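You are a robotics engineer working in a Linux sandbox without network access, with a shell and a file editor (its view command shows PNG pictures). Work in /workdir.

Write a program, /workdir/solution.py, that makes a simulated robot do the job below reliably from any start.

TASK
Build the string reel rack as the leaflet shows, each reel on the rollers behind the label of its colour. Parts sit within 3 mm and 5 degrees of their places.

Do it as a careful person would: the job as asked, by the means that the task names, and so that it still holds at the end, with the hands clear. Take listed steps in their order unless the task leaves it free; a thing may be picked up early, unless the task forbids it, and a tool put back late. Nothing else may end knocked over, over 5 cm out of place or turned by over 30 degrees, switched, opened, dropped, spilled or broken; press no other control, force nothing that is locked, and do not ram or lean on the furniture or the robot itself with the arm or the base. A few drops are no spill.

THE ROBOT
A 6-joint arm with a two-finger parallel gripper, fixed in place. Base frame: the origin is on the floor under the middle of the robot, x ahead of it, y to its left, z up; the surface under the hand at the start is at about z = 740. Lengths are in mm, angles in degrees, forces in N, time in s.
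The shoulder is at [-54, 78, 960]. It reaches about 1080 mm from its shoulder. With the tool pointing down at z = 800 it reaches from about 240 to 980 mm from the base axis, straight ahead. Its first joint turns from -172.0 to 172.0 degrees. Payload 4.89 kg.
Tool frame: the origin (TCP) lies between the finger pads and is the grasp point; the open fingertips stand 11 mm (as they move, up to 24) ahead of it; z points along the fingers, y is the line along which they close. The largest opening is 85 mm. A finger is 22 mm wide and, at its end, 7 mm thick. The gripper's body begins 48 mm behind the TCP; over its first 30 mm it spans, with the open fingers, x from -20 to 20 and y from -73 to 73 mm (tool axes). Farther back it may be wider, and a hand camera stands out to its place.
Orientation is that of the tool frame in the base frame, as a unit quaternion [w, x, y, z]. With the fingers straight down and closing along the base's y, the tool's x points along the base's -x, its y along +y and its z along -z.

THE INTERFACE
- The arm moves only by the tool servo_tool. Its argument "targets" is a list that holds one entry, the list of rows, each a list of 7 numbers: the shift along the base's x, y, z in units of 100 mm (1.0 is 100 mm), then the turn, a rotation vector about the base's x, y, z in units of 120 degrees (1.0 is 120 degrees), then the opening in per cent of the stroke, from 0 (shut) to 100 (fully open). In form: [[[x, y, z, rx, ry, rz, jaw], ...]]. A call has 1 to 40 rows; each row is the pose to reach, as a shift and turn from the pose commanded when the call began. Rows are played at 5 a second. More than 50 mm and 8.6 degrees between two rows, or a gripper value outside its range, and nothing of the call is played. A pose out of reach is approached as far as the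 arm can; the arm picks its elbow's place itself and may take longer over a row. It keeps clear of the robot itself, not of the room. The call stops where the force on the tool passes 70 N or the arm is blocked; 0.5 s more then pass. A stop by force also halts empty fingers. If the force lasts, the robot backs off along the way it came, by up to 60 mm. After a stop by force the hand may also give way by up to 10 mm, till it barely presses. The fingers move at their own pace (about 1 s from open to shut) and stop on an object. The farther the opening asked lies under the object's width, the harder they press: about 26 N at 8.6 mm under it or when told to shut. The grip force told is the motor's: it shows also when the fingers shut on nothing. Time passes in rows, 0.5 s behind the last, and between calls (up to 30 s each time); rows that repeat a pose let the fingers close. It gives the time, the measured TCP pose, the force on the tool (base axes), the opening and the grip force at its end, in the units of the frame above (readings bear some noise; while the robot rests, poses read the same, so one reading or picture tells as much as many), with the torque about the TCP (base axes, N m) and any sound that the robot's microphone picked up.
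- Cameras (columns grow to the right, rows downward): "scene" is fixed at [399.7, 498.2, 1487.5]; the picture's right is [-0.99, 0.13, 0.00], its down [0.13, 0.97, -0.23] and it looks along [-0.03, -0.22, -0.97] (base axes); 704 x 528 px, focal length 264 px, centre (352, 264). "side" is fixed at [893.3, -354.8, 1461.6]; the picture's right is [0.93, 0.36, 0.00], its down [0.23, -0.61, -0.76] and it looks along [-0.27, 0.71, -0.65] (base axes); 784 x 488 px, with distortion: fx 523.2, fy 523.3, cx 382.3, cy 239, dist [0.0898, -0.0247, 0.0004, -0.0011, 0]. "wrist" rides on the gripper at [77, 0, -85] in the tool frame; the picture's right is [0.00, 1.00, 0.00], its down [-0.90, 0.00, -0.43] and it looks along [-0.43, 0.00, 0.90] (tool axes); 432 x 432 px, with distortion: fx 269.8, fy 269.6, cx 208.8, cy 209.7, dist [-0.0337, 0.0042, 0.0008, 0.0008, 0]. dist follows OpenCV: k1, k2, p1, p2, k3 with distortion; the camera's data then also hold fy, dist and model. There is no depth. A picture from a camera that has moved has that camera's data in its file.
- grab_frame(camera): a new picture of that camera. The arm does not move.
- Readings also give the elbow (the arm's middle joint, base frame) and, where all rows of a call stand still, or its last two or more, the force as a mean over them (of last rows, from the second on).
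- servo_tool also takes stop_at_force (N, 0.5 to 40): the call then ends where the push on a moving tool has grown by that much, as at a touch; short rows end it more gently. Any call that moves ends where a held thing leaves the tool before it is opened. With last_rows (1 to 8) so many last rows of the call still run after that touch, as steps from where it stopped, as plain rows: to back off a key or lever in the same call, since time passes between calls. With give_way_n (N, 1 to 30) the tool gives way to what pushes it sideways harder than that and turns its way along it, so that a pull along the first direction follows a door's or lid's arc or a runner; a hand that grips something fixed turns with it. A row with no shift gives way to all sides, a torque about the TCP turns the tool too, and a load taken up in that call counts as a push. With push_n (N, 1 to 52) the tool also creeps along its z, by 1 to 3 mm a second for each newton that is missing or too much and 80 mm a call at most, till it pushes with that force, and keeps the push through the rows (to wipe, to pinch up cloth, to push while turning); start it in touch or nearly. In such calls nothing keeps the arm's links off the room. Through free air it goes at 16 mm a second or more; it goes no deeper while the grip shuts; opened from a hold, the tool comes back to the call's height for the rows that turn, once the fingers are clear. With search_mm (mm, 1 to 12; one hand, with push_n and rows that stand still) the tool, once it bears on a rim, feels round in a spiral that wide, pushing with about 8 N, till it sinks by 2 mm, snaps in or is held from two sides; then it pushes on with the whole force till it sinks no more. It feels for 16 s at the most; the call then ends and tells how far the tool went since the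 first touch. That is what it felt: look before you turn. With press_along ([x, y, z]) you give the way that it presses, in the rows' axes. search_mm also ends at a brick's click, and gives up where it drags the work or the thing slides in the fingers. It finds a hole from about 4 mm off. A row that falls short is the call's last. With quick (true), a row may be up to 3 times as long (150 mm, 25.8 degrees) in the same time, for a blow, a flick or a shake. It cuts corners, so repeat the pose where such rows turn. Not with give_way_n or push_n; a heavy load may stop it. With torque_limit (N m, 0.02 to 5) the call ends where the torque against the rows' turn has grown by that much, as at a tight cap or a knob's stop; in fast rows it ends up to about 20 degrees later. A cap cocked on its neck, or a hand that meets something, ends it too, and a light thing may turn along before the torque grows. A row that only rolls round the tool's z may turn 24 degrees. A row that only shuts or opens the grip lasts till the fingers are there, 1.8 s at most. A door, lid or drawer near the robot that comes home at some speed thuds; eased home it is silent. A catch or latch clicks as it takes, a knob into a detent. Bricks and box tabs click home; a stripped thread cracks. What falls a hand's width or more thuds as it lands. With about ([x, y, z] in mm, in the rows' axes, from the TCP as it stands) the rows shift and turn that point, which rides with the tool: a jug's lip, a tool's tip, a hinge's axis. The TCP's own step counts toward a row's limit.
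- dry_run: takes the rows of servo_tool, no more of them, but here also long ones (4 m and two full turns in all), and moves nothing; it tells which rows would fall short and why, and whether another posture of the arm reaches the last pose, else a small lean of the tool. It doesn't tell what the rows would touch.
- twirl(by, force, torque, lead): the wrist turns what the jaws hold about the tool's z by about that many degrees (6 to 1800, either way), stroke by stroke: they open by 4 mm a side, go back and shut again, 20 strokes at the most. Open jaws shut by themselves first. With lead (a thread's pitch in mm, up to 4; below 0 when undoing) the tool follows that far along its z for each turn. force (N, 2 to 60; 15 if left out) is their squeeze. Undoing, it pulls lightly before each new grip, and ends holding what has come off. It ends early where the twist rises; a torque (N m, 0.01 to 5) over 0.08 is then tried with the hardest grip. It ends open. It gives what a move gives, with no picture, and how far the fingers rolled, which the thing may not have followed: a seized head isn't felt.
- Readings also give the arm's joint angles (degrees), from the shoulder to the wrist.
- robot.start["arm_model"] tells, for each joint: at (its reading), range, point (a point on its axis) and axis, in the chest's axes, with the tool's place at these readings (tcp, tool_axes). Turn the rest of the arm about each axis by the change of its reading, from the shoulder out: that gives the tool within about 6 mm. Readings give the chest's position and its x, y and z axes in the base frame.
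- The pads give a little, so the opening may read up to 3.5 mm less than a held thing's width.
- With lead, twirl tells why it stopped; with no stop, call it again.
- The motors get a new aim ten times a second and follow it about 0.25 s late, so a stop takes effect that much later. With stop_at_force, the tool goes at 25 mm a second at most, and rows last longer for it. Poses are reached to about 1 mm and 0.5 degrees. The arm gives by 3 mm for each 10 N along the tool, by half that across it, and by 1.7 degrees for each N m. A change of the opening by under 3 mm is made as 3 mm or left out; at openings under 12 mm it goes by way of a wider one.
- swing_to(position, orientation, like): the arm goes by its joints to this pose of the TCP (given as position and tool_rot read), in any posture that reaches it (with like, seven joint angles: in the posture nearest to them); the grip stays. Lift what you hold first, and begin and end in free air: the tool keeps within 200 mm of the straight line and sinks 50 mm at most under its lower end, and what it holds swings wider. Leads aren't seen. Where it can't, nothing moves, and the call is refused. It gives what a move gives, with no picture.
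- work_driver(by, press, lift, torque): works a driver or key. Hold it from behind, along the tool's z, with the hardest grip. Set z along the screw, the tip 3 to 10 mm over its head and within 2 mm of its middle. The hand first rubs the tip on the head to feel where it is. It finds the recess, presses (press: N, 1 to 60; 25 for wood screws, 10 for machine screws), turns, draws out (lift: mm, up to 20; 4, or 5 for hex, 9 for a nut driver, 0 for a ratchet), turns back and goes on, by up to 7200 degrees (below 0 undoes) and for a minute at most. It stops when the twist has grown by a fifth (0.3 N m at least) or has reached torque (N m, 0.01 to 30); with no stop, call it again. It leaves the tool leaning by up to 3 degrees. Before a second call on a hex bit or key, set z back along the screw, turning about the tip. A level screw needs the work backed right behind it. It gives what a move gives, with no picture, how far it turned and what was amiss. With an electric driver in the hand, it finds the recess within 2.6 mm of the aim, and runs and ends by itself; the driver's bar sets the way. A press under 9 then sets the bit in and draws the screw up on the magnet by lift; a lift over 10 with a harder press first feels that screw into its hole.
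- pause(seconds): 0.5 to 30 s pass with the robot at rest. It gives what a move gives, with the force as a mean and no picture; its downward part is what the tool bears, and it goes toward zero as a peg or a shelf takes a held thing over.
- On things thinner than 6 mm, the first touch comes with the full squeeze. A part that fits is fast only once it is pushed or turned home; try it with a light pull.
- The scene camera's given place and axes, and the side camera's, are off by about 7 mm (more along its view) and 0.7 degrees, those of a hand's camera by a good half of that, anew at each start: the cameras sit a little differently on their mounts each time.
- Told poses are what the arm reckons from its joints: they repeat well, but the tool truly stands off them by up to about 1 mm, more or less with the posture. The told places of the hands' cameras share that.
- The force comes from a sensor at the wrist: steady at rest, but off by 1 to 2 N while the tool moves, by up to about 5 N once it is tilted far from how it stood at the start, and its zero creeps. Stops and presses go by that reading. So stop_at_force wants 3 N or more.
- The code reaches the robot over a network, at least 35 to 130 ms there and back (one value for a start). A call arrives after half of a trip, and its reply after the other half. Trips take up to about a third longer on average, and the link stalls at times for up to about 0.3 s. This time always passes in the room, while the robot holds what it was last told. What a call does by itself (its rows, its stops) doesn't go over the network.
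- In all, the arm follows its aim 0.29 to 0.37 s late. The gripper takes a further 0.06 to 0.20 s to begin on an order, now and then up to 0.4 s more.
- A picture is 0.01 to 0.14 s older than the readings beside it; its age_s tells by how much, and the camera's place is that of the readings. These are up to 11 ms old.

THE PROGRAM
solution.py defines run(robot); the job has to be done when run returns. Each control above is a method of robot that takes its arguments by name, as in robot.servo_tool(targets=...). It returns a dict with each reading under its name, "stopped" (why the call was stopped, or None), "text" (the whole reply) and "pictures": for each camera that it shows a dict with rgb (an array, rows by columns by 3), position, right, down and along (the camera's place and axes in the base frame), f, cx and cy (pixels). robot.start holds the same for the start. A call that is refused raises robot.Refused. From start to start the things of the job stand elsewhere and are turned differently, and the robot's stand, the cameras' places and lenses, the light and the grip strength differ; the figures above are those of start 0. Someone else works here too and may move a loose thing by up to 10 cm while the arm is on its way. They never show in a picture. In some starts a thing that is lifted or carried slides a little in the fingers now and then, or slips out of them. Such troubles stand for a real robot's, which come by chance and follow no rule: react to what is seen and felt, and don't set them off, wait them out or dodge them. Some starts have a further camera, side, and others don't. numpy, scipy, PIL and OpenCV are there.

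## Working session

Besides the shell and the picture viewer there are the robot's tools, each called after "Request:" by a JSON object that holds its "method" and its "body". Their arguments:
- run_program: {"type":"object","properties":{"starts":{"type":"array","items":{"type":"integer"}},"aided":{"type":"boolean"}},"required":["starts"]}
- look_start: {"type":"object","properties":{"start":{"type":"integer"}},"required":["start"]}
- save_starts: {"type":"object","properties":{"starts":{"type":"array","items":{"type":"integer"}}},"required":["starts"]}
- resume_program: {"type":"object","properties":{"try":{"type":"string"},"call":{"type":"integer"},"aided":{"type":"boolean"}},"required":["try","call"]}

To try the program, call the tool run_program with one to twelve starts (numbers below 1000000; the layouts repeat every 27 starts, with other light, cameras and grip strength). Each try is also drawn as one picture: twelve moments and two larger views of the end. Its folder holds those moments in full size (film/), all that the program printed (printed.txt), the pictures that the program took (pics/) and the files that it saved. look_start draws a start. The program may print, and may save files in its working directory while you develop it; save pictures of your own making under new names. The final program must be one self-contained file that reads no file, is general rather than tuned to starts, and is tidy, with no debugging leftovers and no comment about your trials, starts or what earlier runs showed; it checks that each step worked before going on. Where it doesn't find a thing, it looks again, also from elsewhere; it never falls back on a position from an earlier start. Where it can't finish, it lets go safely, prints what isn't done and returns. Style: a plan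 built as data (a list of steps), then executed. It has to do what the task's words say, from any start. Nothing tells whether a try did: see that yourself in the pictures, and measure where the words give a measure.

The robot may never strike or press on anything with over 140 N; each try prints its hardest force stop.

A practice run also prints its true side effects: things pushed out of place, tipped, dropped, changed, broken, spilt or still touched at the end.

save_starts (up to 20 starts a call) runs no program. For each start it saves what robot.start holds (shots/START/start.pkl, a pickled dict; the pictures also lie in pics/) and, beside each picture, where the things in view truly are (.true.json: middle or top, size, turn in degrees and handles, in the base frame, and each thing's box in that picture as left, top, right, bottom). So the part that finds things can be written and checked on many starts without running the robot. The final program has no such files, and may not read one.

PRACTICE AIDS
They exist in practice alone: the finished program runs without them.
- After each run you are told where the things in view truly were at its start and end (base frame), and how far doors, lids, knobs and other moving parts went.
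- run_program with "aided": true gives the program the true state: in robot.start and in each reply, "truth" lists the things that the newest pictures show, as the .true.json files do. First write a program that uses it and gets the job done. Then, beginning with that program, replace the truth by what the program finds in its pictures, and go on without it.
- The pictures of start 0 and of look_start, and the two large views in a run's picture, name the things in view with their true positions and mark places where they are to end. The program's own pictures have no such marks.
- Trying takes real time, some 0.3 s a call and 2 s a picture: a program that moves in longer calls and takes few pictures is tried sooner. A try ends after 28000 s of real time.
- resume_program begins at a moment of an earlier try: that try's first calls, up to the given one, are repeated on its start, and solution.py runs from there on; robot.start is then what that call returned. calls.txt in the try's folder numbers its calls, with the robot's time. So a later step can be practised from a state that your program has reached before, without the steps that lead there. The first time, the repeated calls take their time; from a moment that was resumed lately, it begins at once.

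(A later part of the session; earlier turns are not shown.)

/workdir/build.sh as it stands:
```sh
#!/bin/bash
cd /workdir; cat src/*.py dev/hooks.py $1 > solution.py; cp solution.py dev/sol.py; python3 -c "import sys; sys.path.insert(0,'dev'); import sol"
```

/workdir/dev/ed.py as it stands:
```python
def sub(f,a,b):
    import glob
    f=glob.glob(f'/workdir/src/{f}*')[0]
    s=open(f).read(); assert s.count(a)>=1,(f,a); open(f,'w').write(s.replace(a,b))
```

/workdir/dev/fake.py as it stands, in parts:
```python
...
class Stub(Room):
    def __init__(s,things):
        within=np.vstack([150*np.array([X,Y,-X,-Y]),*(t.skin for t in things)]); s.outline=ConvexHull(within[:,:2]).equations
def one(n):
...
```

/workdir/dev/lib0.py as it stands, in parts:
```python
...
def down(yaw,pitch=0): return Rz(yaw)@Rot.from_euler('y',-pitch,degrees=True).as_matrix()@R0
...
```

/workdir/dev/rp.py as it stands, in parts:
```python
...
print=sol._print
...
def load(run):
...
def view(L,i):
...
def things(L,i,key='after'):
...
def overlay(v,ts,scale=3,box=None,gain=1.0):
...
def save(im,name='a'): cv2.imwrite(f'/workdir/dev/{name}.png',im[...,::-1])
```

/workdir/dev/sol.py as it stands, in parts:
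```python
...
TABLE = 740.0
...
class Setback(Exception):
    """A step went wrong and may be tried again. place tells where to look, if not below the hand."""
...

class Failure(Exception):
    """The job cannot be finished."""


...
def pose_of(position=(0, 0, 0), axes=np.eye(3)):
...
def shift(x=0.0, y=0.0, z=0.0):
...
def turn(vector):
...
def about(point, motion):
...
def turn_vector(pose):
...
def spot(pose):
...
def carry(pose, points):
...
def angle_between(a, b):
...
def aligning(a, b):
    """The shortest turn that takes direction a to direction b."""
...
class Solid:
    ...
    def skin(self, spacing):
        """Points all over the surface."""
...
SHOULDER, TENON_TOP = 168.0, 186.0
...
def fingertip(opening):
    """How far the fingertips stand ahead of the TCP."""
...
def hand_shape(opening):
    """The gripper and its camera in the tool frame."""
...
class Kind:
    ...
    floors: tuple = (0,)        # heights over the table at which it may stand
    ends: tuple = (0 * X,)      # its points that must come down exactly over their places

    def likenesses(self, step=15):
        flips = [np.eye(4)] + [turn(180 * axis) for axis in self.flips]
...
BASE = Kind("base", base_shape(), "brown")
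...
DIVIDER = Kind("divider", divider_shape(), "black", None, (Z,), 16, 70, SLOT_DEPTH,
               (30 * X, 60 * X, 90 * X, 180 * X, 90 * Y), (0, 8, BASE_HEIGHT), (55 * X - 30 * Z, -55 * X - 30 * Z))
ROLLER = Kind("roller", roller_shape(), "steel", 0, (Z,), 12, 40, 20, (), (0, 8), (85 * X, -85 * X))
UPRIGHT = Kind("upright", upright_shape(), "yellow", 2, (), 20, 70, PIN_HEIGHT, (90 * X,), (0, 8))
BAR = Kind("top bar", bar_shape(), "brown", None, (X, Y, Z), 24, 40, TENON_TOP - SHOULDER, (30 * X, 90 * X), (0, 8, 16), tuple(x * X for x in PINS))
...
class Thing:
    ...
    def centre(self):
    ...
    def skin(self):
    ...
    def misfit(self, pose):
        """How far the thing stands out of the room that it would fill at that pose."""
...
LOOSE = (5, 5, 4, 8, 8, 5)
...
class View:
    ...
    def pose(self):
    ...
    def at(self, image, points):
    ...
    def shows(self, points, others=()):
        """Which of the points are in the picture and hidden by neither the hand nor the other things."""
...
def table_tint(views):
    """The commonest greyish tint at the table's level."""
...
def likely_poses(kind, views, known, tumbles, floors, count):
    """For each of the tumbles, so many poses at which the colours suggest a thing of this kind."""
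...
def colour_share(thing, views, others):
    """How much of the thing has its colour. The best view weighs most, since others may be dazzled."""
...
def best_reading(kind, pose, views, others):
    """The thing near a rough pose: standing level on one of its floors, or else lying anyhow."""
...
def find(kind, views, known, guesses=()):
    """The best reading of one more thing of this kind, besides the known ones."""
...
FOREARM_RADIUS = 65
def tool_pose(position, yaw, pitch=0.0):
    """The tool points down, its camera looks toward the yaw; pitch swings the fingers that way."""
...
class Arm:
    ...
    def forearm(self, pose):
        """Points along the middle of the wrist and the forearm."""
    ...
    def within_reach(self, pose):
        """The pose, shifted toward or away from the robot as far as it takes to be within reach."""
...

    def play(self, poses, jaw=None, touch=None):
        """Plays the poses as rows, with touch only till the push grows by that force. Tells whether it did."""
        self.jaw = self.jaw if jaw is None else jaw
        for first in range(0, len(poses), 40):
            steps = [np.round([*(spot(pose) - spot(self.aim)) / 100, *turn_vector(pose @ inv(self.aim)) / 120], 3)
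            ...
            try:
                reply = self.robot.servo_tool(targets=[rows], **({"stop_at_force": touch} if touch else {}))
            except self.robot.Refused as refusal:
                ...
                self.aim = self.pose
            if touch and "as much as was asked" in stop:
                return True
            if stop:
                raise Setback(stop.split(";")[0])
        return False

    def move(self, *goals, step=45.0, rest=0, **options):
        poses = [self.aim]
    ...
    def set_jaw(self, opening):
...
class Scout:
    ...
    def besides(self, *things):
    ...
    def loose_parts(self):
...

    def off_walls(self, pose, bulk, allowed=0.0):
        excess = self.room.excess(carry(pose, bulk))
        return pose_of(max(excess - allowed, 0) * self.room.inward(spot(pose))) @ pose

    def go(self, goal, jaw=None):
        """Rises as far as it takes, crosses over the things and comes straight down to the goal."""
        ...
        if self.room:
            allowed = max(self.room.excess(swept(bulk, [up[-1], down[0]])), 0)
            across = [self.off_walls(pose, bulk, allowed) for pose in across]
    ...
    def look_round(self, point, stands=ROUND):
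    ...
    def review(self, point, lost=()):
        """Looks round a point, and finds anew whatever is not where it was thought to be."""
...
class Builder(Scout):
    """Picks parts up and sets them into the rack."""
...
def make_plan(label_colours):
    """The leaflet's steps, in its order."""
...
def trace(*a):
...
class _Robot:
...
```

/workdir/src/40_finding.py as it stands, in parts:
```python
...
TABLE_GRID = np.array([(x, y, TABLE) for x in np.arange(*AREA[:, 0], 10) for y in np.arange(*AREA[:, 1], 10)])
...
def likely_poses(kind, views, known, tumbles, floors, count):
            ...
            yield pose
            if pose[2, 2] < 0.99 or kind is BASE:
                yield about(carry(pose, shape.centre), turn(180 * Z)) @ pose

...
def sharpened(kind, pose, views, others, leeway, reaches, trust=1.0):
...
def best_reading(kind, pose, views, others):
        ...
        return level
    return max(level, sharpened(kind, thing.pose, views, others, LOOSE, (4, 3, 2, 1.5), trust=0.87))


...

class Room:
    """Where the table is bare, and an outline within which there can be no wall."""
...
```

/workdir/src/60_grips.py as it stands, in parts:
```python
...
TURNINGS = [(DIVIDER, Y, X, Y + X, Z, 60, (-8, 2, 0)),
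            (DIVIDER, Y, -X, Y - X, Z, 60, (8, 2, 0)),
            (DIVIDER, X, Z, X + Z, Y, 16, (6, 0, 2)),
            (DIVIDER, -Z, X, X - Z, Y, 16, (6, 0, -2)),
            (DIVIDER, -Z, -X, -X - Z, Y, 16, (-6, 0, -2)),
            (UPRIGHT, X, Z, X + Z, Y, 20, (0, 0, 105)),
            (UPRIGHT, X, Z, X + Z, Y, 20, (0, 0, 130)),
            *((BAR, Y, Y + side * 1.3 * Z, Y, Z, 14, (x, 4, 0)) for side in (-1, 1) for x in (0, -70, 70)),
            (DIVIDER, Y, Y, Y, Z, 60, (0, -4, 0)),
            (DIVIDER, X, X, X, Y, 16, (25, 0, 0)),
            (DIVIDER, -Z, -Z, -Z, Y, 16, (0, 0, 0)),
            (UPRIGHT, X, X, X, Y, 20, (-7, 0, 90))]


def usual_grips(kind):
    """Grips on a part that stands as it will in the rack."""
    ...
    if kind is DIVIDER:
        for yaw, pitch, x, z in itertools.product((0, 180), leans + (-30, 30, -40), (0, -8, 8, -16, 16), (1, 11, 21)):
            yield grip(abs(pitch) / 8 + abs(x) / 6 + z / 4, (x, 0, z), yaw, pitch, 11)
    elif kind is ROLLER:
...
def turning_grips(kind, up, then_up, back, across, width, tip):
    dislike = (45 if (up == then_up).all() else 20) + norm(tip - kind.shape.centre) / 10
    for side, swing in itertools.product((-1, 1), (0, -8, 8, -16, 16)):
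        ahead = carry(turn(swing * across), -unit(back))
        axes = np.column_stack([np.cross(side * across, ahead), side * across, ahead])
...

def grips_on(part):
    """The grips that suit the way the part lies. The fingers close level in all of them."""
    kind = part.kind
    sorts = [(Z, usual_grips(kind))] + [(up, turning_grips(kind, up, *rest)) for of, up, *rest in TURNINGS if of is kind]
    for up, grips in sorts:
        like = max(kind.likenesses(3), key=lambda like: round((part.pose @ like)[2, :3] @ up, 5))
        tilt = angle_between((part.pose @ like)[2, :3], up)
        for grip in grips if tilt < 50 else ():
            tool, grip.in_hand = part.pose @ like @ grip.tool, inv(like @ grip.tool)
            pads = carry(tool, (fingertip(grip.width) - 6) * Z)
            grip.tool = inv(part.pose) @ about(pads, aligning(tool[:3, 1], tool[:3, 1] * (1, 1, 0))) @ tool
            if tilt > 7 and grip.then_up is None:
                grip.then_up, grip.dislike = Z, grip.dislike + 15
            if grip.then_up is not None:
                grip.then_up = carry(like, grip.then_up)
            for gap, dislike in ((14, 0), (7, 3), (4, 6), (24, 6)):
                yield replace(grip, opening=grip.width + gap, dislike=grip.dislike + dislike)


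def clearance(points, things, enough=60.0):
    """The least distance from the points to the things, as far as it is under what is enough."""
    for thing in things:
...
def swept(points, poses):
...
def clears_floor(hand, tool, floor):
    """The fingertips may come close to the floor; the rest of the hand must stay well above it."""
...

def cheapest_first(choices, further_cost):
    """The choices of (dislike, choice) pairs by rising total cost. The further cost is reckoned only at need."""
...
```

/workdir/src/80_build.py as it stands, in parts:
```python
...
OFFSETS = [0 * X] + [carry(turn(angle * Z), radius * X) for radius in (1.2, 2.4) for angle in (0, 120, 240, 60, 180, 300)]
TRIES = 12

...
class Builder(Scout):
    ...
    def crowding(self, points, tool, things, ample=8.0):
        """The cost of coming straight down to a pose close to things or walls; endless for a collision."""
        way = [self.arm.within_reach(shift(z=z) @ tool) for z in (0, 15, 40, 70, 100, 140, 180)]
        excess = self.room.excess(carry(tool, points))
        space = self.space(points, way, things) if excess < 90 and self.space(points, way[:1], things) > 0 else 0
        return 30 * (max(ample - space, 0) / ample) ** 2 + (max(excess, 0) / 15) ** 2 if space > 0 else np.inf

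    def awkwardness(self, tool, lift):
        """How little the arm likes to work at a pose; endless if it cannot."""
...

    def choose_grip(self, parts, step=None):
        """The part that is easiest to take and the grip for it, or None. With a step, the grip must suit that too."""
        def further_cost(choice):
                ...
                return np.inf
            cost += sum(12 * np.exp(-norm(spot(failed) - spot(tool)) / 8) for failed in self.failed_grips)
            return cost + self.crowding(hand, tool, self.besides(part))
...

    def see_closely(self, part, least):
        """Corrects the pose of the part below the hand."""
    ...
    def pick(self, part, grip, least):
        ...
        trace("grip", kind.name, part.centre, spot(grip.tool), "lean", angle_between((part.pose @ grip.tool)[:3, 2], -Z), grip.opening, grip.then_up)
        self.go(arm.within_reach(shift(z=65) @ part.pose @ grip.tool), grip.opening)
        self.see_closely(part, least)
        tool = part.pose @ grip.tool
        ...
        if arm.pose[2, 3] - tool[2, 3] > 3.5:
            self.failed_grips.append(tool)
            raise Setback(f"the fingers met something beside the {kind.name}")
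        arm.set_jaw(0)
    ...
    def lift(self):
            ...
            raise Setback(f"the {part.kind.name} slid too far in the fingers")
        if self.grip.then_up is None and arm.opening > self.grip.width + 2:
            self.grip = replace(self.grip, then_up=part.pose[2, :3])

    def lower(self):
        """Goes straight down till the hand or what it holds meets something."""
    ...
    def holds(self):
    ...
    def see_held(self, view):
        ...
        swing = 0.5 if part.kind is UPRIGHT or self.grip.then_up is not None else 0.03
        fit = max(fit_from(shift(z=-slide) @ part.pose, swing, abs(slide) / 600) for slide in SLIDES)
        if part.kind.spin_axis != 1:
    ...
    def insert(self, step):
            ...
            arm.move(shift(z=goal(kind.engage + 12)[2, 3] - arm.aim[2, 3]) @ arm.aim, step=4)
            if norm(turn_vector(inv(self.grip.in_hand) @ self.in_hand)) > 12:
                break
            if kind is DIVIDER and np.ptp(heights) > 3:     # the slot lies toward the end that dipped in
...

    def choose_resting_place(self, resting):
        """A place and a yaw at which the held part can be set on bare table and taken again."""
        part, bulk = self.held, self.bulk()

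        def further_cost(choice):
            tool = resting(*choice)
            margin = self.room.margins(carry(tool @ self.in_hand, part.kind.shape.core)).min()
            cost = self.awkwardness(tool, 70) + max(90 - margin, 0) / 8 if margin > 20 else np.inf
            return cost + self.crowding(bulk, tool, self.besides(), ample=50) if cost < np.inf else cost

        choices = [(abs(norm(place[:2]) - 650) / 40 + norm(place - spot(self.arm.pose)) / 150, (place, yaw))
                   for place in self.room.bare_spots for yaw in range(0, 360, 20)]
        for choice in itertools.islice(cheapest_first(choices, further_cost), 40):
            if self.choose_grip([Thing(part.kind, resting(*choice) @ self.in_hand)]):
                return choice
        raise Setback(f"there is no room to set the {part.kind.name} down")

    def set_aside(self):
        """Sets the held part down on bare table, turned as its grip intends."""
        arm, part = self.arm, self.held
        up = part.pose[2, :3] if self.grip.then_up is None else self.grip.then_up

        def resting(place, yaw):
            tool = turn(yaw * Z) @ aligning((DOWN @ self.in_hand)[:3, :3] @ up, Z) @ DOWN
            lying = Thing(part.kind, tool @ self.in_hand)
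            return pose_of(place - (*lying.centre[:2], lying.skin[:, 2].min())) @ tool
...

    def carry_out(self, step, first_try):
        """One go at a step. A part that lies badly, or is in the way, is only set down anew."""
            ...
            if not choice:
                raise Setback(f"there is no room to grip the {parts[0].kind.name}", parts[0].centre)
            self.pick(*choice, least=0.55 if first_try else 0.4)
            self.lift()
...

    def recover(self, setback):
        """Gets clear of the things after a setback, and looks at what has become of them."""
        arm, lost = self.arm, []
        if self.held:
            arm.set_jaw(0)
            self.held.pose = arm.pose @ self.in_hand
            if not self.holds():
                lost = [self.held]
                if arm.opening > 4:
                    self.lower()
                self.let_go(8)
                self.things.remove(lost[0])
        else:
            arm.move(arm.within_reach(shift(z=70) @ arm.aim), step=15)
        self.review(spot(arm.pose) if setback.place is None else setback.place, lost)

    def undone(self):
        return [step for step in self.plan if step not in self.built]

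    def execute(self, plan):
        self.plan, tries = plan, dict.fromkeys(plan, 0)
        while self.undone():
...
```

```bash
cd /workdir/dev; cp -r ../src ../src_015; cat > t.py <<'E'
from ed import sub
# grips
sub('60','(0, -8, 8, -16, 16), (1, 11, 21)):\n            yield grip(abs(pitch) / 8 + abs(x) / 6 + z / 4,','(0, -8, 8, -16, 16), (12, 21)):\n            yield grip(abs(pitch) / 8 + abs(x) / 6 + z / 4,')
sub('60','''            (DIVIDER, Y, Y, Y, Z, 60, (0, -4, 0)),
            (DIVIDER, X, X, X, Y, 16, (25, 0, 0)),
            (DIVIDER, -Z, -Z, -Z, Y, 16, (0, 0, 0)),
            (UPRIGHT, X, X, X, Y, 20, (-7, 0, 90))]
''','''            *((DIVIDER, Y, Y, Y, Z, 60, (x, -3, 0)) for x in (0, -18, 18)),
            *((DIVIDER, X, X, X, Y, 16, (x, 0, 0)) for x in (25, 40)),
            *((DIVIDER, up, up, up, Y, 16, z * up) for up in (Z, -Z) for z in (5, 20)),
            *((UPRIGHT, X, X, X, Y, 20, (-7, 0, z)) for z in (85, 55, 115))]
''')
sub('60','''            (UPRIGHT, X, Z, X + Z, Y, 20, (0, 0, 105)),
            (UPRIGHT, X, Z, X + Z, Y, 20, (0, 0, 130)),
''','''            *((UPRIGHT, X, Z, X + Z, Y, 20, (0, 0, z)) for z in (105, 130)),
            (UPRIGHT, -Z, X, X - Z, Y, 20, (0, 0, 80)),
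''')
sub('60','''    dislike = (45 if (up == then_up).all() else 20) + norm(tip - kind.shape.centre) / 10
    for side, swing in itertools.product((-1, 1), (0, -8, 8, -16, 16)):
''','''    dislike, step = (45, 18) if (up == then_up).all() else (20, 8)
    dislike += norm(tip - kind.shape.centre) / 10
    for side, swing in itertools.product((-1, 1), step * np.arange(-2, 3)):
''')
s=open('../src/60_grips.py').read()
a=s.index('def grips_on'); b=s.index('def clearance')
s=s[:a]+'''def grips_on(part):
    """The grips that suit the way the part lies. Where it leans, the hand leans with it or the pads square it."""
    kind = part.kind
    sorts = [(Z, usual_grips(kind))] + [(up, turning_grips(kind, up, *rest)) for of, up, *rest in TURNINGS if of is kind]
    for up, grips in sorts:
        like = max(kind.likenesses(3), key=lambda like: round((part.pose @ like)[2, :3] @ up, 5))
        tilt = angle_between((part.pose @ like)[2, :3], up)
        for grip in grips if tilt < 60 else ():
            tool, grip.in_hand = part.pose @ like @ grip.tool, inv(like @ grip.tool)
            pads, level = carry(tool, (fingertip(grip.width) - 6) * Z), tool[:3, 1] * (1, 1, 0)
            roll = angle_between(tool[:3, 1], level)
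            tools = [(about(pads, aligning(tool[:3, 1], level)) @ tool, roll / 2)] + [(tool, roll / 4)] * int(roll > 7)
            if tilt > 7 and grip.then_up is None:
                grip.then_up, grip.dislike = Z, grip.dislike + 15
            if grip.then_up is not None:
                grip.then_up = carry(like, grip.then_up)
            for (tool, skew), (gap, narrowness) in itertools.product(tools, ((14, 0), (7, 3), (4, 6), (24, 6))):
                yield replace(grip, tool=inv(part.pose) @ tool, opening=grip.width + gap, dislike=grip.dislike + skew + narrowness)


'''+s[b:]
a=s.index('def cheapest_first')
s=s[:a]+'''def cheapest_first(choices, *further_costs):
    """The choices of (dislike, choice) pairs by rising total cost. Further costs are reckoned only at need."""
    queue = [(dislike, 0, number, choice) for number, (dislike, choice) in enumerate(choices)]
    heapq.heapify(queue)
    while queue and queue[0][0] < np.inf:
        cost, reckoned, number, choice = heapq.heappop(queue)
        if reckoned == len(further_costs):
            trace("choice", cost)
            yield choice
        else:
            heapq.heappush(queue, (cost + further_costs[reckoned](choice), reckoned + 1, number, choice))
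'''
open('../src/60_grips.py','w').write(s)

# setbacks
sub('10','''class Failure(Exception):''','''class Bump(Setback):
    """The arm, or what it holds, ran into something."""


class Failure(Exception):''')
sub('50','''                raise Setback(stop.split(";")[0])''','''                raise (Bump if "force" in stop or "blocked" in stop else Setback)(stop.split(";")[0])''')
sub('50','''    def play(self, poses, jaw=None, touch=None):
        """Plays the poses as rows, with touch only till the push grows by that force. Tells whether it did."""
        self.jaw = self.jaw if jaw is None else jaw
''','''    def play(self, poses, jaw=None, **options):
        """Plays the poses as rows. Tells whether they ended at a touch that was asked for."""
        self.jaw = self.jaw if jaw is None else jaw
''')
sub('50','''**({"stop_at_force": touch} if touch else {}))''','''**options)''')
sub('50','''if touch and "as much as was asked" in stop''','''if "as much as was asked" in stop''')
sub('80',' touch=',' stop_at_force=')

# walls
sub('70','''    def off_walls(self, pose, bulk, allowed=0.0):
        excess = self.room.excess(carry(pose, bulk))
        return pose_of(max(excess - allowed, 0) * self.room.inward(spot(pose))) @ pose
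''','''    def overreach(self, points, pose):
        """How far the wrist, or these points of the tool frame, reach to where a wall may be."""
        return max(self.room.free.excess(carry(pose, points)), self.room.free.excess(self.arm.forearm(pose)[:4]) + FOREARM_RADIUS)

    def off_walls(self, pose, bulk, allowed=10.0):
        return pose_of(max(self.overreach(bulk, pose) - allowed, 0) * self.room.free.inward(spot(pose))) @ pose
''')
sub('70','''allowed = max(self.room.excess(swept(bulk, [up[-1], down[0]])), 0)''','''allowed = max(self.overreach(bulk, up[-1]), self.overreach(bulk, down[0]), 10)''')
s=open('../src/40_finding.py').read()
a=s.index('class Room')
s=s[:a]+'''class Outline:
    """The convex outline of points as seen from above."""

    def __init__(self, *points):
        self.sides = ConvexHull(np.vstack(points)[:, :2]).equations

    def excess(self, points):
        """How far the points reach beyond it."""
        return (points[:, :2] @ self.sides[:, :2].T + self.sides[:, 2]).max()

    def inward(self, point):
        """The way in from the side that is nearest to the point."""
        return -np.append(self.sides[np.argmax(self.sides @ (*point[:2], 1)), :2], 0)


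class Room:
    """Where the table is bare, how far its top is known to reach, and what is known to be free of walls."""

    def __init__(self, views, things):
        seen = np.array([view.shows(TABLE_GRID, things) for view in views])
        grey = np.array([view.at(view.colour("grey"), TABLE_GRID) for view in views])
        bare = (grey * seen).sum(axis=0) > 0.6 * np.maximum(seen.sum(axis=0), 2)
        self.clutter = KDTree(TABLE_GRID[~bare, :2])
        margins = self.margins(TABLE_GRID)
        self.bare_spots = TABLE_GRID[(margins > 40) & (TABLE_GRID[:, :2] % 30 == 0).all(axis=1)]
        self.top = np.vstack([TABLE_GRID[margins > 15], *(thing.skin for thing in things)])
        self.free = Outline(self.top, 150 * np.array([X, Y, -X, -Y]))

    def margins(self, points):
        """How far the table is bare around each of the points."""
        return self.clutter.query(points[:, :2])[0]
'''
open('../src/40_finding.py','w').write(s)

# end for end
sub('40','''    return max(level, sharpened(kind, thing.pose, views, others, LOOSE, (4, 3, 2, 1.5), trust=0.87))
''','''    poses = [thing.pose] + [thing.pose @ about(point, turn(180 * X)) for point in kind.waists]
    return max(level, *(sharpened(kind, pose, views, others, LOOSE, (4, 3, 2, 1.5), trust=0.87) for pose in poses))
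''')
sub('40','''            if pose[2, 2] < 0.99 or kind is BASE:
''','''            if kind is BASE:
''')
sub('20','''    ends: tuple = (0 * X,)      # its points that must come down exactly over their places
''','''    ends: tuple = (0 * X,)      # its points that must come down exactly over their places
    waists: tuple = ()          # points about which it looks much the same when turned upside down
''')
sub('20','''(55 * X - 30 * Z, -55 * X - 30 * Z))''','''(55 * X - 30 * Z, -55 * X - 30 * Z), (0 * Z,))''')
sub('20','''PIN_HEIGHT, (90 * X,), (0, 8))''','''PIN_HEIGHT, (90 * X,), (0, 8), waists=(SHOULDER / 2 * Z,))''')

# builder
sub('70','self.failed_grips','self.used_grips')
sub('80','TRIES = 12','TRIES = 16')
sub('80','''        excess = self.room.excess(carry(tool, points))
''','''        excess = self.overreach(points, tool)
''')
sub('80','''+ (max(excess, 0) / 15) ** 2 if''','''+ 1.3 * max(excess - 20, 0) if''')
s=open('../src/80_build.py').read()
a=s.index('    def choose_grip'); b=s.index('    def see_closely')
s=s[:a]+'''    def grip_cost(self, part, grip):
        """A grip costs more for each time that it has been used there without getting the part built in."""
        tool, hand = part.pose @ grip.tool, hand_shape(grip.opening).skin
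        floor = TABLE + 8 * (part.skin[:, 2].min() > TABLE + 5)
        cost = self.awkwardness(tool, part.kind.lift)
        if cost == np.inf or not clears_floor(hand, tool, floor):
            return np.inf
        if clearance(swept(hand, [shift(z=z) @ tool for z in (0, 10, 20)]), [part], 5) < 1.2:
            return np.inf
        cost += sum(15 * np.exp(-norm(spot(used) - spot(tool)) / 8) for used in self.used_grips)
        return cost + self.crowding(hand, tool, self.besides(part))

    def choose_grip(self, parts, step=None):
        """The part that is easiest to take and the grip for it, or None. With a step, the grip must suit that too."""
        choices = [(grip.dislike, (part, grip)) for part in parts for grip in grips_on(part)]
        for part, grip in cheapest_first(choices, lambda choice: self.grip_cost(*choice)):
            if not (step and step.takes(part, grip)) or self.choose_target(step, part, grip.in_hand) is not None:
                return part, grip
        return None

'''+s[b:]
a=s.index('    def choose_resting_place'); b=s.index('    def set_aside')
s=s[:a]+'''    def choose_resting_place(self, resting):
        """A place and a yaw at which the held part is easily set on bare table and easily taken again."""
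        kind, bulk = self.held.kind, self.bulk()

        def lying(choice):
            return Thing(kind, resting(*choice) @ self.in_hand)

        def setting_cost(choice):
            margin = self.room.margins(lying(choice).core).min()
            return self.awkwardness(resting(*choice), 70) + max(90 - margin, 0) / 8 if margin > 20 else np.inf

        def crowding_cost(choice):
            return self.crowding(bulk, resting(*choice), self.besides(), ample=50)

        def taking_cost(choice):
            return min(60, *(self.grip_cost(lying(choice), grip) for grip in next_grips))

        next_grips = sorted(grips_on(lying((TABLE * Z, 0))), key=lambda grip: grip.dislike)[:6]
        choices = [(abs(norm(place[:2]) - 650) / 40 + norm(place - spot(self.arm.pose)) / 150, (place, yaw))
                   for place in self.room.bare_spots for yaw in range(0, 360, 20)]
        for choice in cheapest_first(choices, setting_cost, crowding_cost, taking_cost):
            return choice
        raise Setback(f"there is no room to set the {kind.name} down")

'''+s[b:]
a=s.index('    def carry_out')
s=s[:a]+'''    def draw_out(self, part):
        """Sets the shut fingers on a part that has no room for a grip, and draws it to where it has more."""
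        arm, hand, others, table = self.arm, hand_shape(0).skin, self.besides(part), Outline(self.room.top)
        top = max(part.skin, key=lambda point: point[2] - 2 * norm((point - part.centre)[:2]))

        def drawing_cost(choice):
            tool, way = choice
            gaps = [clearance(part.core + share * way + 2 * Z, others, 25) for share in (0, 0.3, 0.6, 1)]
            if min(gaps) < min(gaps[0], 0) or table.excess(part.core + way) > max(table.excess(part.core), -15):
                return np.inf
            cost = self.awkwardness(tool, 70) + 25 - gaps[-1] + max(table.excess(part.core + way) + 80, 0) / 2
            return cost + sum(self.crowding(hand, pose_of(share * way) @ tool, others) for share in (0, 0.5, 1))

        tools = [(tool_pose(top, yaw, pitch) @ shift(z=-fingertip(0)), abs(pitch) / 5)
                 for yaw in range(0, 360, 30) for pitch in (0, -20, 20, -35)]
        choices = [(dislike, (tool, carry(turn(angle * Z), 45 * X))) for tool, dislike in tools for angle in range(0, 360, 30)]
        for tool, way in cheapest_first(choices, drawing_cost):
            trace("draw out", part.centre, way, tool[:3, 2])
            self.go(arm.within_reach(shift(z=40) @ tool), 0)
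            if arm.move(shift(z=-8) @ tool, step=4, stop_at_force=4):
                arm.move(pose_of(way) @ arm.aim, step=4, push_n=6, press_along=[0, 0, -1])
            arm.move(arm.within_reach(shift(z=70) @ arm.aim), step=15)
            return
        raise Setback(f"there is no room to grip the {part.kind.name}", part.centre)

'''+s[a:]
open('../src/80_build.py','w').write(s)
sub('80','''                raise Setback(f"there is no room to grip the {parts[0].kind.name}", parts[0].centre)
''','''                self.draw_out(parts[0])
                self.review(parts[0].centre)
                return
''')
sub('80','''            self.failed_grips.append(tool)
''','')
sub('80','''        self.go(arm.within_reach(shift(z=65) @ part.pose @ grip.tool), grip.opening)
''','''        self.used_grips.append(part.pose @ grip.tool)
        self.go(arm.within_reach(shift(z=65) @ part.pose @ grip.tool), grip.opening)
''')
sub('80','''swing, abs(slide) / 600)''','''swing, abs(slide) / 600 + 0.06 * bool(slide))''')
sub('80','''            if norm(turn_vector(inv(self.grip.in_hand) @ self.in_hand)) > 12:
''','''            if max(heights) > kind.engage + 6 or norm(turn_vector(inv(self.grip.in_hand) @ self.in_hand)) > 12:
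''')
s=open('../src/80_build.py').read()
a=s.index('    def recover'); b=s.index('    def undone')
s=s[:a]+'''    def recover(self, setback):
        """Gets clear of the things after a setback, and looks at what has become of them."""
        arm, part, lost = self.arm, self.held, []
        if isinstance(setback, Bump) and self.overreach(self.bulk(), arm.aim) > 20:
            arm.move(pose_of(10 * self.room.free.inward(spot(arm.aim))) @ arm.aim, step=5)
        if not part:
            arm.move(arm.within_reach(shift(z=70) @ arm.aim), step=15)
        else:
            arm.set_jaw(0)
            part.pose = arm.pose @ self.in_hand
            if arm.opening < 4:
                self.held, lost = None, [part]
                self.things.remove(part)
            elif not self.holds():
                self.lower()
                self.let_go(8)
            elif isinstance(setback, Bump):
                self.mistrust_grip()
        self.review(spot(arm.pose) if setback.place is None else setback.place, lost)

'''+s[b:]
open('../src/80_build.py','w').write(s)
sub('80','''        if self.grip.then_up is None and arm.opening > self.grip.width + 2:
            self.grip = replace(self.grip, then_up=part.pose[2, :3])
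''','''        if arm.opening > self.grip.width + 2:
            self.mistrust_grip()

    def mistrust_grip(self):
        """Marks the held part to be set down and gripped anew before it goes into the rack."""
        if self.grip.then_up is None:
            self.grip = replace(self.grip, then_up=self.upside)
''')
E
python3 t.py; grep -n "then_up" ../src/*.py | cut -c1-170
```

```text
../src/60_grips.py:10:    then_up: np.ndarray = None  # for a part that must first be set down anew: its side that is then up
../src/60_grips.py:55:def turning_grips(kind, up, then_up, back, across, width, tip):
../src/60_grips.py:56:    dislike, step = (45, 18) if (up == then_up).all() else (20, 8)
../src/60_grips.py:61:        yield Grip(pose_of(tip, axes) @ shift(z=-fingertip(width)), width, dislike + abs(swing) / 6, unit(then_up))
../src/60_grips.py:76:            if tilt > 7 and grip.then_up is None:
../src/60_grips.py:77:                grip.then_up, grip.dislike = Z, grip.dislike + 15
../src/60_grips.py:78:            if grip.then_up is not None:
../src/60_grips.py:79:                grip.then_up = carry(like, grip.then_up)
../src/80_build.py:68:        trace("grip", kind.name, part.centre, spot(grip.tool), "lean", angle_between((part.pose @ grip.tool)[:3, 2], -Z), grip.opening, grip.then_up
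../src/80_build.py:100:        if self.grip.then_up is None:
../src/80_build.py:101:            self.grip = replace(self.grip, then_up=self.upside)
../src/80_build.py:121:        swing = 0.5 if part.kind is UPRIGHT or self.grip.then_up is not None else 0.03
../src/80_build.py:236:        up = part.pose[2, :3] if self.grip.then_up is None else self.grip.then_up
../src/80_build.py:362:        return part.kind is self.kind and grip.then_up is None
```

```bash
cd /workdir/dev; cat > t.py <<'E'
from ed import sub
sub('60','''    then_up: np.ndarray = None  # for a part that must first be set down anew: its side that is then up
''','''    then_up: np.ndarray         # the part's side that is up when it is set down
    direct: bool = False        # it may go straight into the rack, without being set down and gripped anew
''')
sub('60','''kind.width, dislike)

    leans''','''kind.width, dislike, Z, True)

    leans''')
sub('60','''            if tilt > 7 and grip.then_up is None:
                grip.then_up, grip.dislike = Z, grip.dislike + 15
            if grip.then_up is not None:
                grip.then_up = carry(like, grip.then_up)
''','''            if tilt > 7 and grip.direct:
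                grip.direct, grip.dislike = False, grip.dislike + 15
''')
sub('60','''            tool, grip.in_hand = part.pose @ like @ grip.tool, inv(like @ grip.tool)
''','''            tool, grip.in_hand, grip.then_up = part.pose @ like @ grip.tool, inv(like @ grip.tool), carry(like, grip.then_up)
''')
sub('80','''        if arm.opening > self.grip.width + 2:
            self.mistrust_grip()

    def mistrust_grip(self):
        """Marks the held part to be set down and gripped anew before it goes into the rack."""
        if self.grip.then_up is None:
            self.grip = replace(self.grip, then_up=self.upside)
''','''        if arm.opening > self.grip.width + 2:
            self.grip.direct = False
''')
sub('80','grip.opening, grip.then_up)','grip.opening, None if grip.direct else grip.then_up)')
sub('80','or self.grip.then_up is not None else','or not self.grip.direct else')
sub('80','''        up = part.pose[2, :3] if self.grip.then_up is None else self.grip.then_up
''','')
sub('80','''[:3, :3] @ up, Z)''','''[:3, :3] @ self.grip.then_up, Z)''')
sub('80','and grip.then_up is None','and grip.direct')
sub('80','''            if arm.opening < 4:
                self.held, lost = None, [part]
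                self.things.remove(part)
            elif not self.holds():
                self.lower()
                self.let_go(8)
            elif isinstance(setback, Bump):
                self.mistrust_grip()
''','''            if not self.holds():
                lost = [part]
                if arm.opening > 4:
                    self.lower()
                else:
                    self.things.remove(part)
                self.let_go(8)
            elif isinstance(setback, Bump):
                self.grip.direct = False
''')
sub('70','''        views, lost = self.look_round(point), list(lost)
''','''        views, lost = self.look_round(point), list(lost)
        self.things = [thing for thing in self.things if thing not in lost]
''')
E
python3 t.py; cd ..; ./build.sh; cd dev; sed -i 's/s.outline=ConvexHull(within\[:,:2\]).equations/s.free=Outline(within)/' fake.py
cat > off.py <<'E'
from rp import *
import time
def builder(run,i,key='after'):
    L=load(run); vs=[view(L,k) for k in range(12)]; L['m'].tint=table_tint(vs[:6])
    class R: start=L['start']; Refused=KeyError
    b=Builder(sol._Robot(R)); b.camera=L['m']; b.room=Room(vs,things(L,11)); b.things=things(L,i,key); b.base=[t for t in b.things if t.kind is BASE][0]
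    b.plan=make_plan(('teal','orange','purple'))
    for s in b.plan:
        for t in b.things:
            if t.seated and t.kind is s.kind and t.misfit(b.base.pose@s.seat)<4: b.built[s]=t
    return b,L
def last(): return float([o for o in sol._OUT if 'choice' in o][-1].split()[2])
E
cat > t.py <<'E'
from off import *
b,L=builder('016_start5',-1)
parts=[t for t in b.loose_parts() if t.kind is DIVIDER]
t=time.time(); c=b.choose_grip(parts); print(time.time()-t, c and (last(),c[1].then_up,c[1].opening,(c[0].pose@c[1].tool)[:3,2]))
b,L=builder('016_start9',-1)
ids=[i for i,v in enumerate(L['views']) if 242<v['call']<=254 or 290<v['call']<=298 or 310<v['call']<=318]; print(ids)
for grp in (ids[:6],ids[6:9],ids[9:]):
    known=[t for t in things(L,grp[-1],'before') if t.kind is not UPRIGHT or (t.pose[2,2]>.99 and t.centre[1]>150)]
    r=find(UPRIGHT,[view(L,i) for i in grp],known); print(r.merit,r.thing.centre,r.thing.pose[:3,2],[t['centre'] for t in L['views'][grp[-1]]['truth'] if 'upright' in t['name']])
    for p in (r.thing.pose, r.thing.pose@about(84*Z,turn(180*X))): print('   ',sharpened(UPRIGHT,p,[view(L,i) for i in grp],known,LOOSE,(4,3,2,1.5)).merit)
E
python3 t.py
```

```text
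0.11959099769592285 (29.43, array([-1.,  0.,  0.]), 74, array([-0.09,  0.58, -0.81]))
[63, 64, 65, 66, 67, 68, 78, 79, 80, 85, 86, 87]
0.692609887824339 [636.42 515.36 750.45] [-0.95  0.32  0.  ] [[459.0, 495.0, 841.0], [634.0, 516.0, 750.0]]
    0.7979998073519848
    0.7247364936527869
0.7359612418060569 [648.37  69.69 749.62] [-0.77  0.64 -0.  ] [[634.0, 230.0, 855.0], [647.0, 71.0, 750.0]]
    0.845933173407971
    0.7374025048651736Traceback (most recent call last):
  File "/workdir/dev/t.py", line 9, in <module>
    r=find(UPRIGHT,[view(L,i) for i in grp],known); print(r.merit,r.thing.centre,r.thing.pose[:3,2],[t['centre'] for t in L['views'][grp[-1]]['truth'] if 'upright' in t['name']])
                                                                  ^^^^^^^^^^^^^^
AttributeError: 'NoneType' object has no attribute 'centre'
```

```bash
cd /workdir/dev; cat > t.py <<'E'
from off import *
b,L=builder('016_start9',-1)
grp=[85,86,87]; vs=[view(L,i) for i in grp]
ts=things(L,87,'before'); u=[t for t in ts if t.kind is UPRIGHT and t.centre[1]<150][0]; known=[t for t in ts if t is not u]
r=best_reading(UPRIGHT,u.pose,vs,known); print(r.merit,r.thing.centre,r.thing.pose[:3,2]); print(colour_share(u,vs,known), len(list(likely_poses(UPRIGHT,vs,known,[0*X],range(0,80,6),4))))
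save(np.hstack([overlay(v,[r.thing],1) for v in vs]))
E
python3 t.py
```

```text
0.5104891617731614 [660.85  59.26 834.42] [-0.  0. -1.]
0.5030727 0
```

View /workdir/dev/a.png

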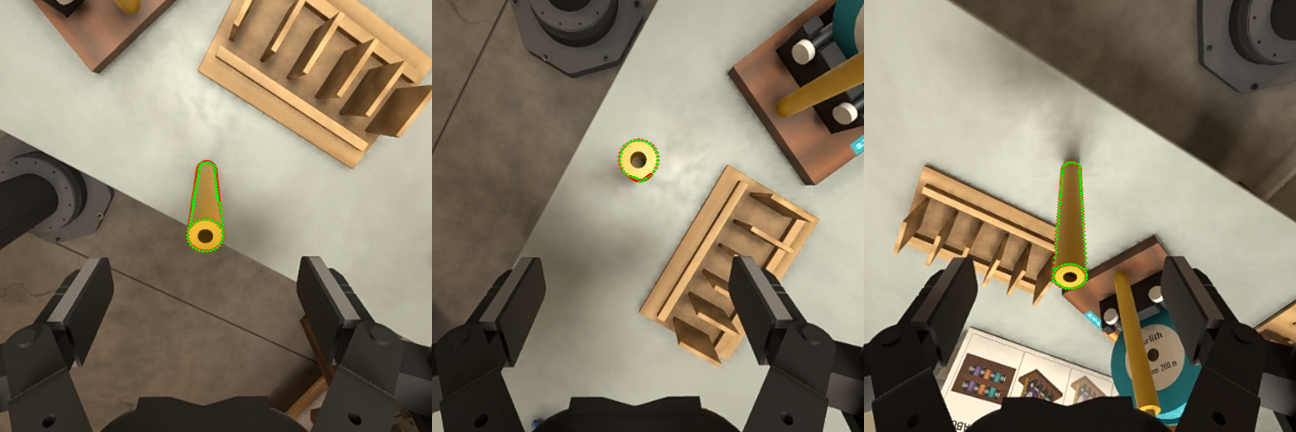

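```bash
cd /workdir/dev; cat > stage2.py <<'E'


# ================= staging: random drops
import os as _os, re as _re
_N = int((_re.findall(r"start(\d+)", _os.getcwd()) or [0])[-1])
_RNG = np.random.default_rng(_N + _SEED)
_go, _cg, _mp = Builder.go, Builder.choose_grip, make_plan
_COUNT = {"drops": 0, "drags": 0}
def _g(self, goal, jaw=None):
    if self.held and norm((spot(goal) - spot(self.arm.aim))[:2]) > 100 and _COUNT["drops"] < _MAX and self.grip.direct and _RNG.random() < _P.get(self.held.kind.name.split()[-1], 0):
        _COUNT["drops"] += 1
        rows = []; play = self.arm.play; self.arm.play = lambda poses, **k: rows.extend(poses)
        _go(self, goal, jaw); self.arm.play = play
        k = int(_RNG.integers(0, max(len(rows) - 5, 1)))
        tilt = _RNG.uniform(-7, 7, 3) * (1, 1, 0)
        if k: play(rows[:k])
        lean = lambda p: pose_of(spot(p), (turn(tilt) @ p)[:3, :3])
        self.arm.move(lean(self.arm.aim))
        play([lean(p) for p in rows[k:k + 3]], jaw=self.grip.width + 10)
        raise Setback(f"staged drop {k}/{len(rows)}")
    return _go(self, goal, jaw)
def _c(self, parts, step=None):
    if _N in _DRAG and parts and all(abs(p.pose[2, 2]) < 0.9 and p.kind is DIVIDER for p in parts) and _COUNT["drags"] < 2 and step:
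        _COUNT["drags"] += 1; _COUNT["skip"] = 1
        return None
    if not step and _COUNT.pop("skip", 0): return None
    return _cg(self, parts, step)
Builder.go, Builder.choose_grip = _g, _c
def make_plan(c): return _mp(c)[:_STEPS]
E
cat > scen2.py <<'E'
_SEED, _MAX, _P, _DRAG, _STEPS = 0, 3, {"divider": 0.9}, (17, 2, 7, 12), 4
E
cd ..; ./build.sh "dev/scen2.py dev/stage2.py"; cd dev; python3 fake.py | awk '{s=""; for(i=2;i<=NF;i++){split(substr($i,2),a,"/"); if (a[1]+0>14||a[2]+0>14||$i~/NO|turn/) s=s" "$i}; if(s!="") print $1 s}'
```

```text
0 d0/turn d0/turn d4/turn d0/turn
1 d0/turn d0/turn d4/turn d0/turn
2 d1/turn d1/turn d1/turn d1/turn
3 d0/turn d0/turn d2/turn d0/turn
4 d0/turn d0/turn d4/turn d0/turn
5 d0/turn d0/turn d0/turn d0/turn
6 d1/turn d1/turn d8/turn d1/turn
7 d0/turn d0/turn d0/turn d0/turn
8 d0/turn d0/turn d2/turn d0/turn
9 d0/turn d4/turn d61/turn d0/turn
10 d0/turn d0/turn d4/turn d0/turn
11 d1/turn d1/turn d1/turn d1/turn
12 d0/turn d0/turn d0/turn d0/turn
13 d0/turn d0/turn d8/turn d0/turn
14 d1/turn d1/turn d5/turn d1/turn
15 d0/turn d0/turn d4/turn d0/turn
16 d0/turn d0/turn d0/turn d8/turn
17 d1/turn d1/turn d4/turn d60/turn
18 d0/turn d0/turn d31/turn d0/turn
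19 d1/turn d3/turn d5/turn d5/turn
20 d1/turn d1/turn d1/turn d3/turn
21 d0/turn d0/turn d0/turn d0/turn
22 d0/turn d0/turn d3/turn d32/turn
23 d0/turn d0/turn d0/turn d0/turn
24 d0/turn d1/turn d7/turn d8/turn
25 d1/turn d0/turn d0/turn d31/turn
26 d1/turn d1/turn d3/turn d1/turn
```

```bash
cd /workdir/dev; cat > fake.py <<'E'
from off import *
import glob,os,re
def one(run):
    L=load(run); i=[k for k,v in enumerate(L['views']) if len(v.get('after',[]))>=13][0]
    b,L=builder(run,i); out=[]
    b.plan=sol._mp(('teal','orange','purple')) if hasattr(sol,'_mp') else b.plan
    for step in b.plan:
        parts=[t for t in b.loose_parts() if t.kind is step.kind]
        c=b.choose_grip(parts,step)
        if not c: out.append(f'NOGRIP({step.kind.name},{len(parts)})'); continue
        part,grip=c; a=grip.dislike+b.grip_cost(part,grip); ex=b.overreach(hand_shape(grip.opening).skin,part.pose@grip.tool)
        b.held,b.in_hand,b.grip=part,grip.in_hand,grip
        t=b.choose_target(step,part,grip.in_hand) if grip.direct else None; c=last()
        b.held=None; b.built[step]=part; part.pose=b.base.pose@step.seat
        if a>14 or c>14 or t is None or ex>10: out.append(f"{step.kind.name[0]}{a:.0f}/"+(f"{c:.0f}" if t is not None else "NONE" if grip.direct else "turn")+(f"(ex{ex:.0f},lean{angle_between((grip.tool)[:3,2],-Z):.0f},o{grip.opening})" if ex>10 else ""))
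    return run+' '+' '.join(out)
if __name__=='__main__':
    from multiprocessing import Pool
    runs={int(re.findall(r'start(\d+)',d)[0])%27:os.path.basename(d) for d in sorted(glob.glob('/workdir/runs/01[2356]*'))}
    with Pool(2) as p:
        for o in p.imap(one,[runs[k] for k in sorted(runs)]): print(o)
E
OMP_NUM_THREADS=1 python3 fake.py
```

```text
015_start999 
013_start1 d5/0(ex21,lean0,o30)
013_start2 d3/1(ex12,lean0,o30)
016_start3 
013_start4 NOGRIP(roller,0)
016_start5 
016_start6 
013_start7 d4/0(ex17,lean0,o30)
013_start8 
016_start9 
015_start1009 
016_start11 d3/1(ex15,lean0,o30) NOGRIP(roller,1) t59/turn
013_start12 
013_start13 
016_start14 
016_start15 
015_start1015 d4/0(ex11,lean0,o30)
016_start17 d23/turn
015_start1017 NOGRIP(roller,0)
015_start1018 d6/5(ex18,lean20,o30)
015_start1019 
015_start1020 
015_start1021 NOGRIP(roller,0)
015_start1022 d56/0(ex60,lean0,o30)
015_start1023 
015_start1024 
015_start1025 
```

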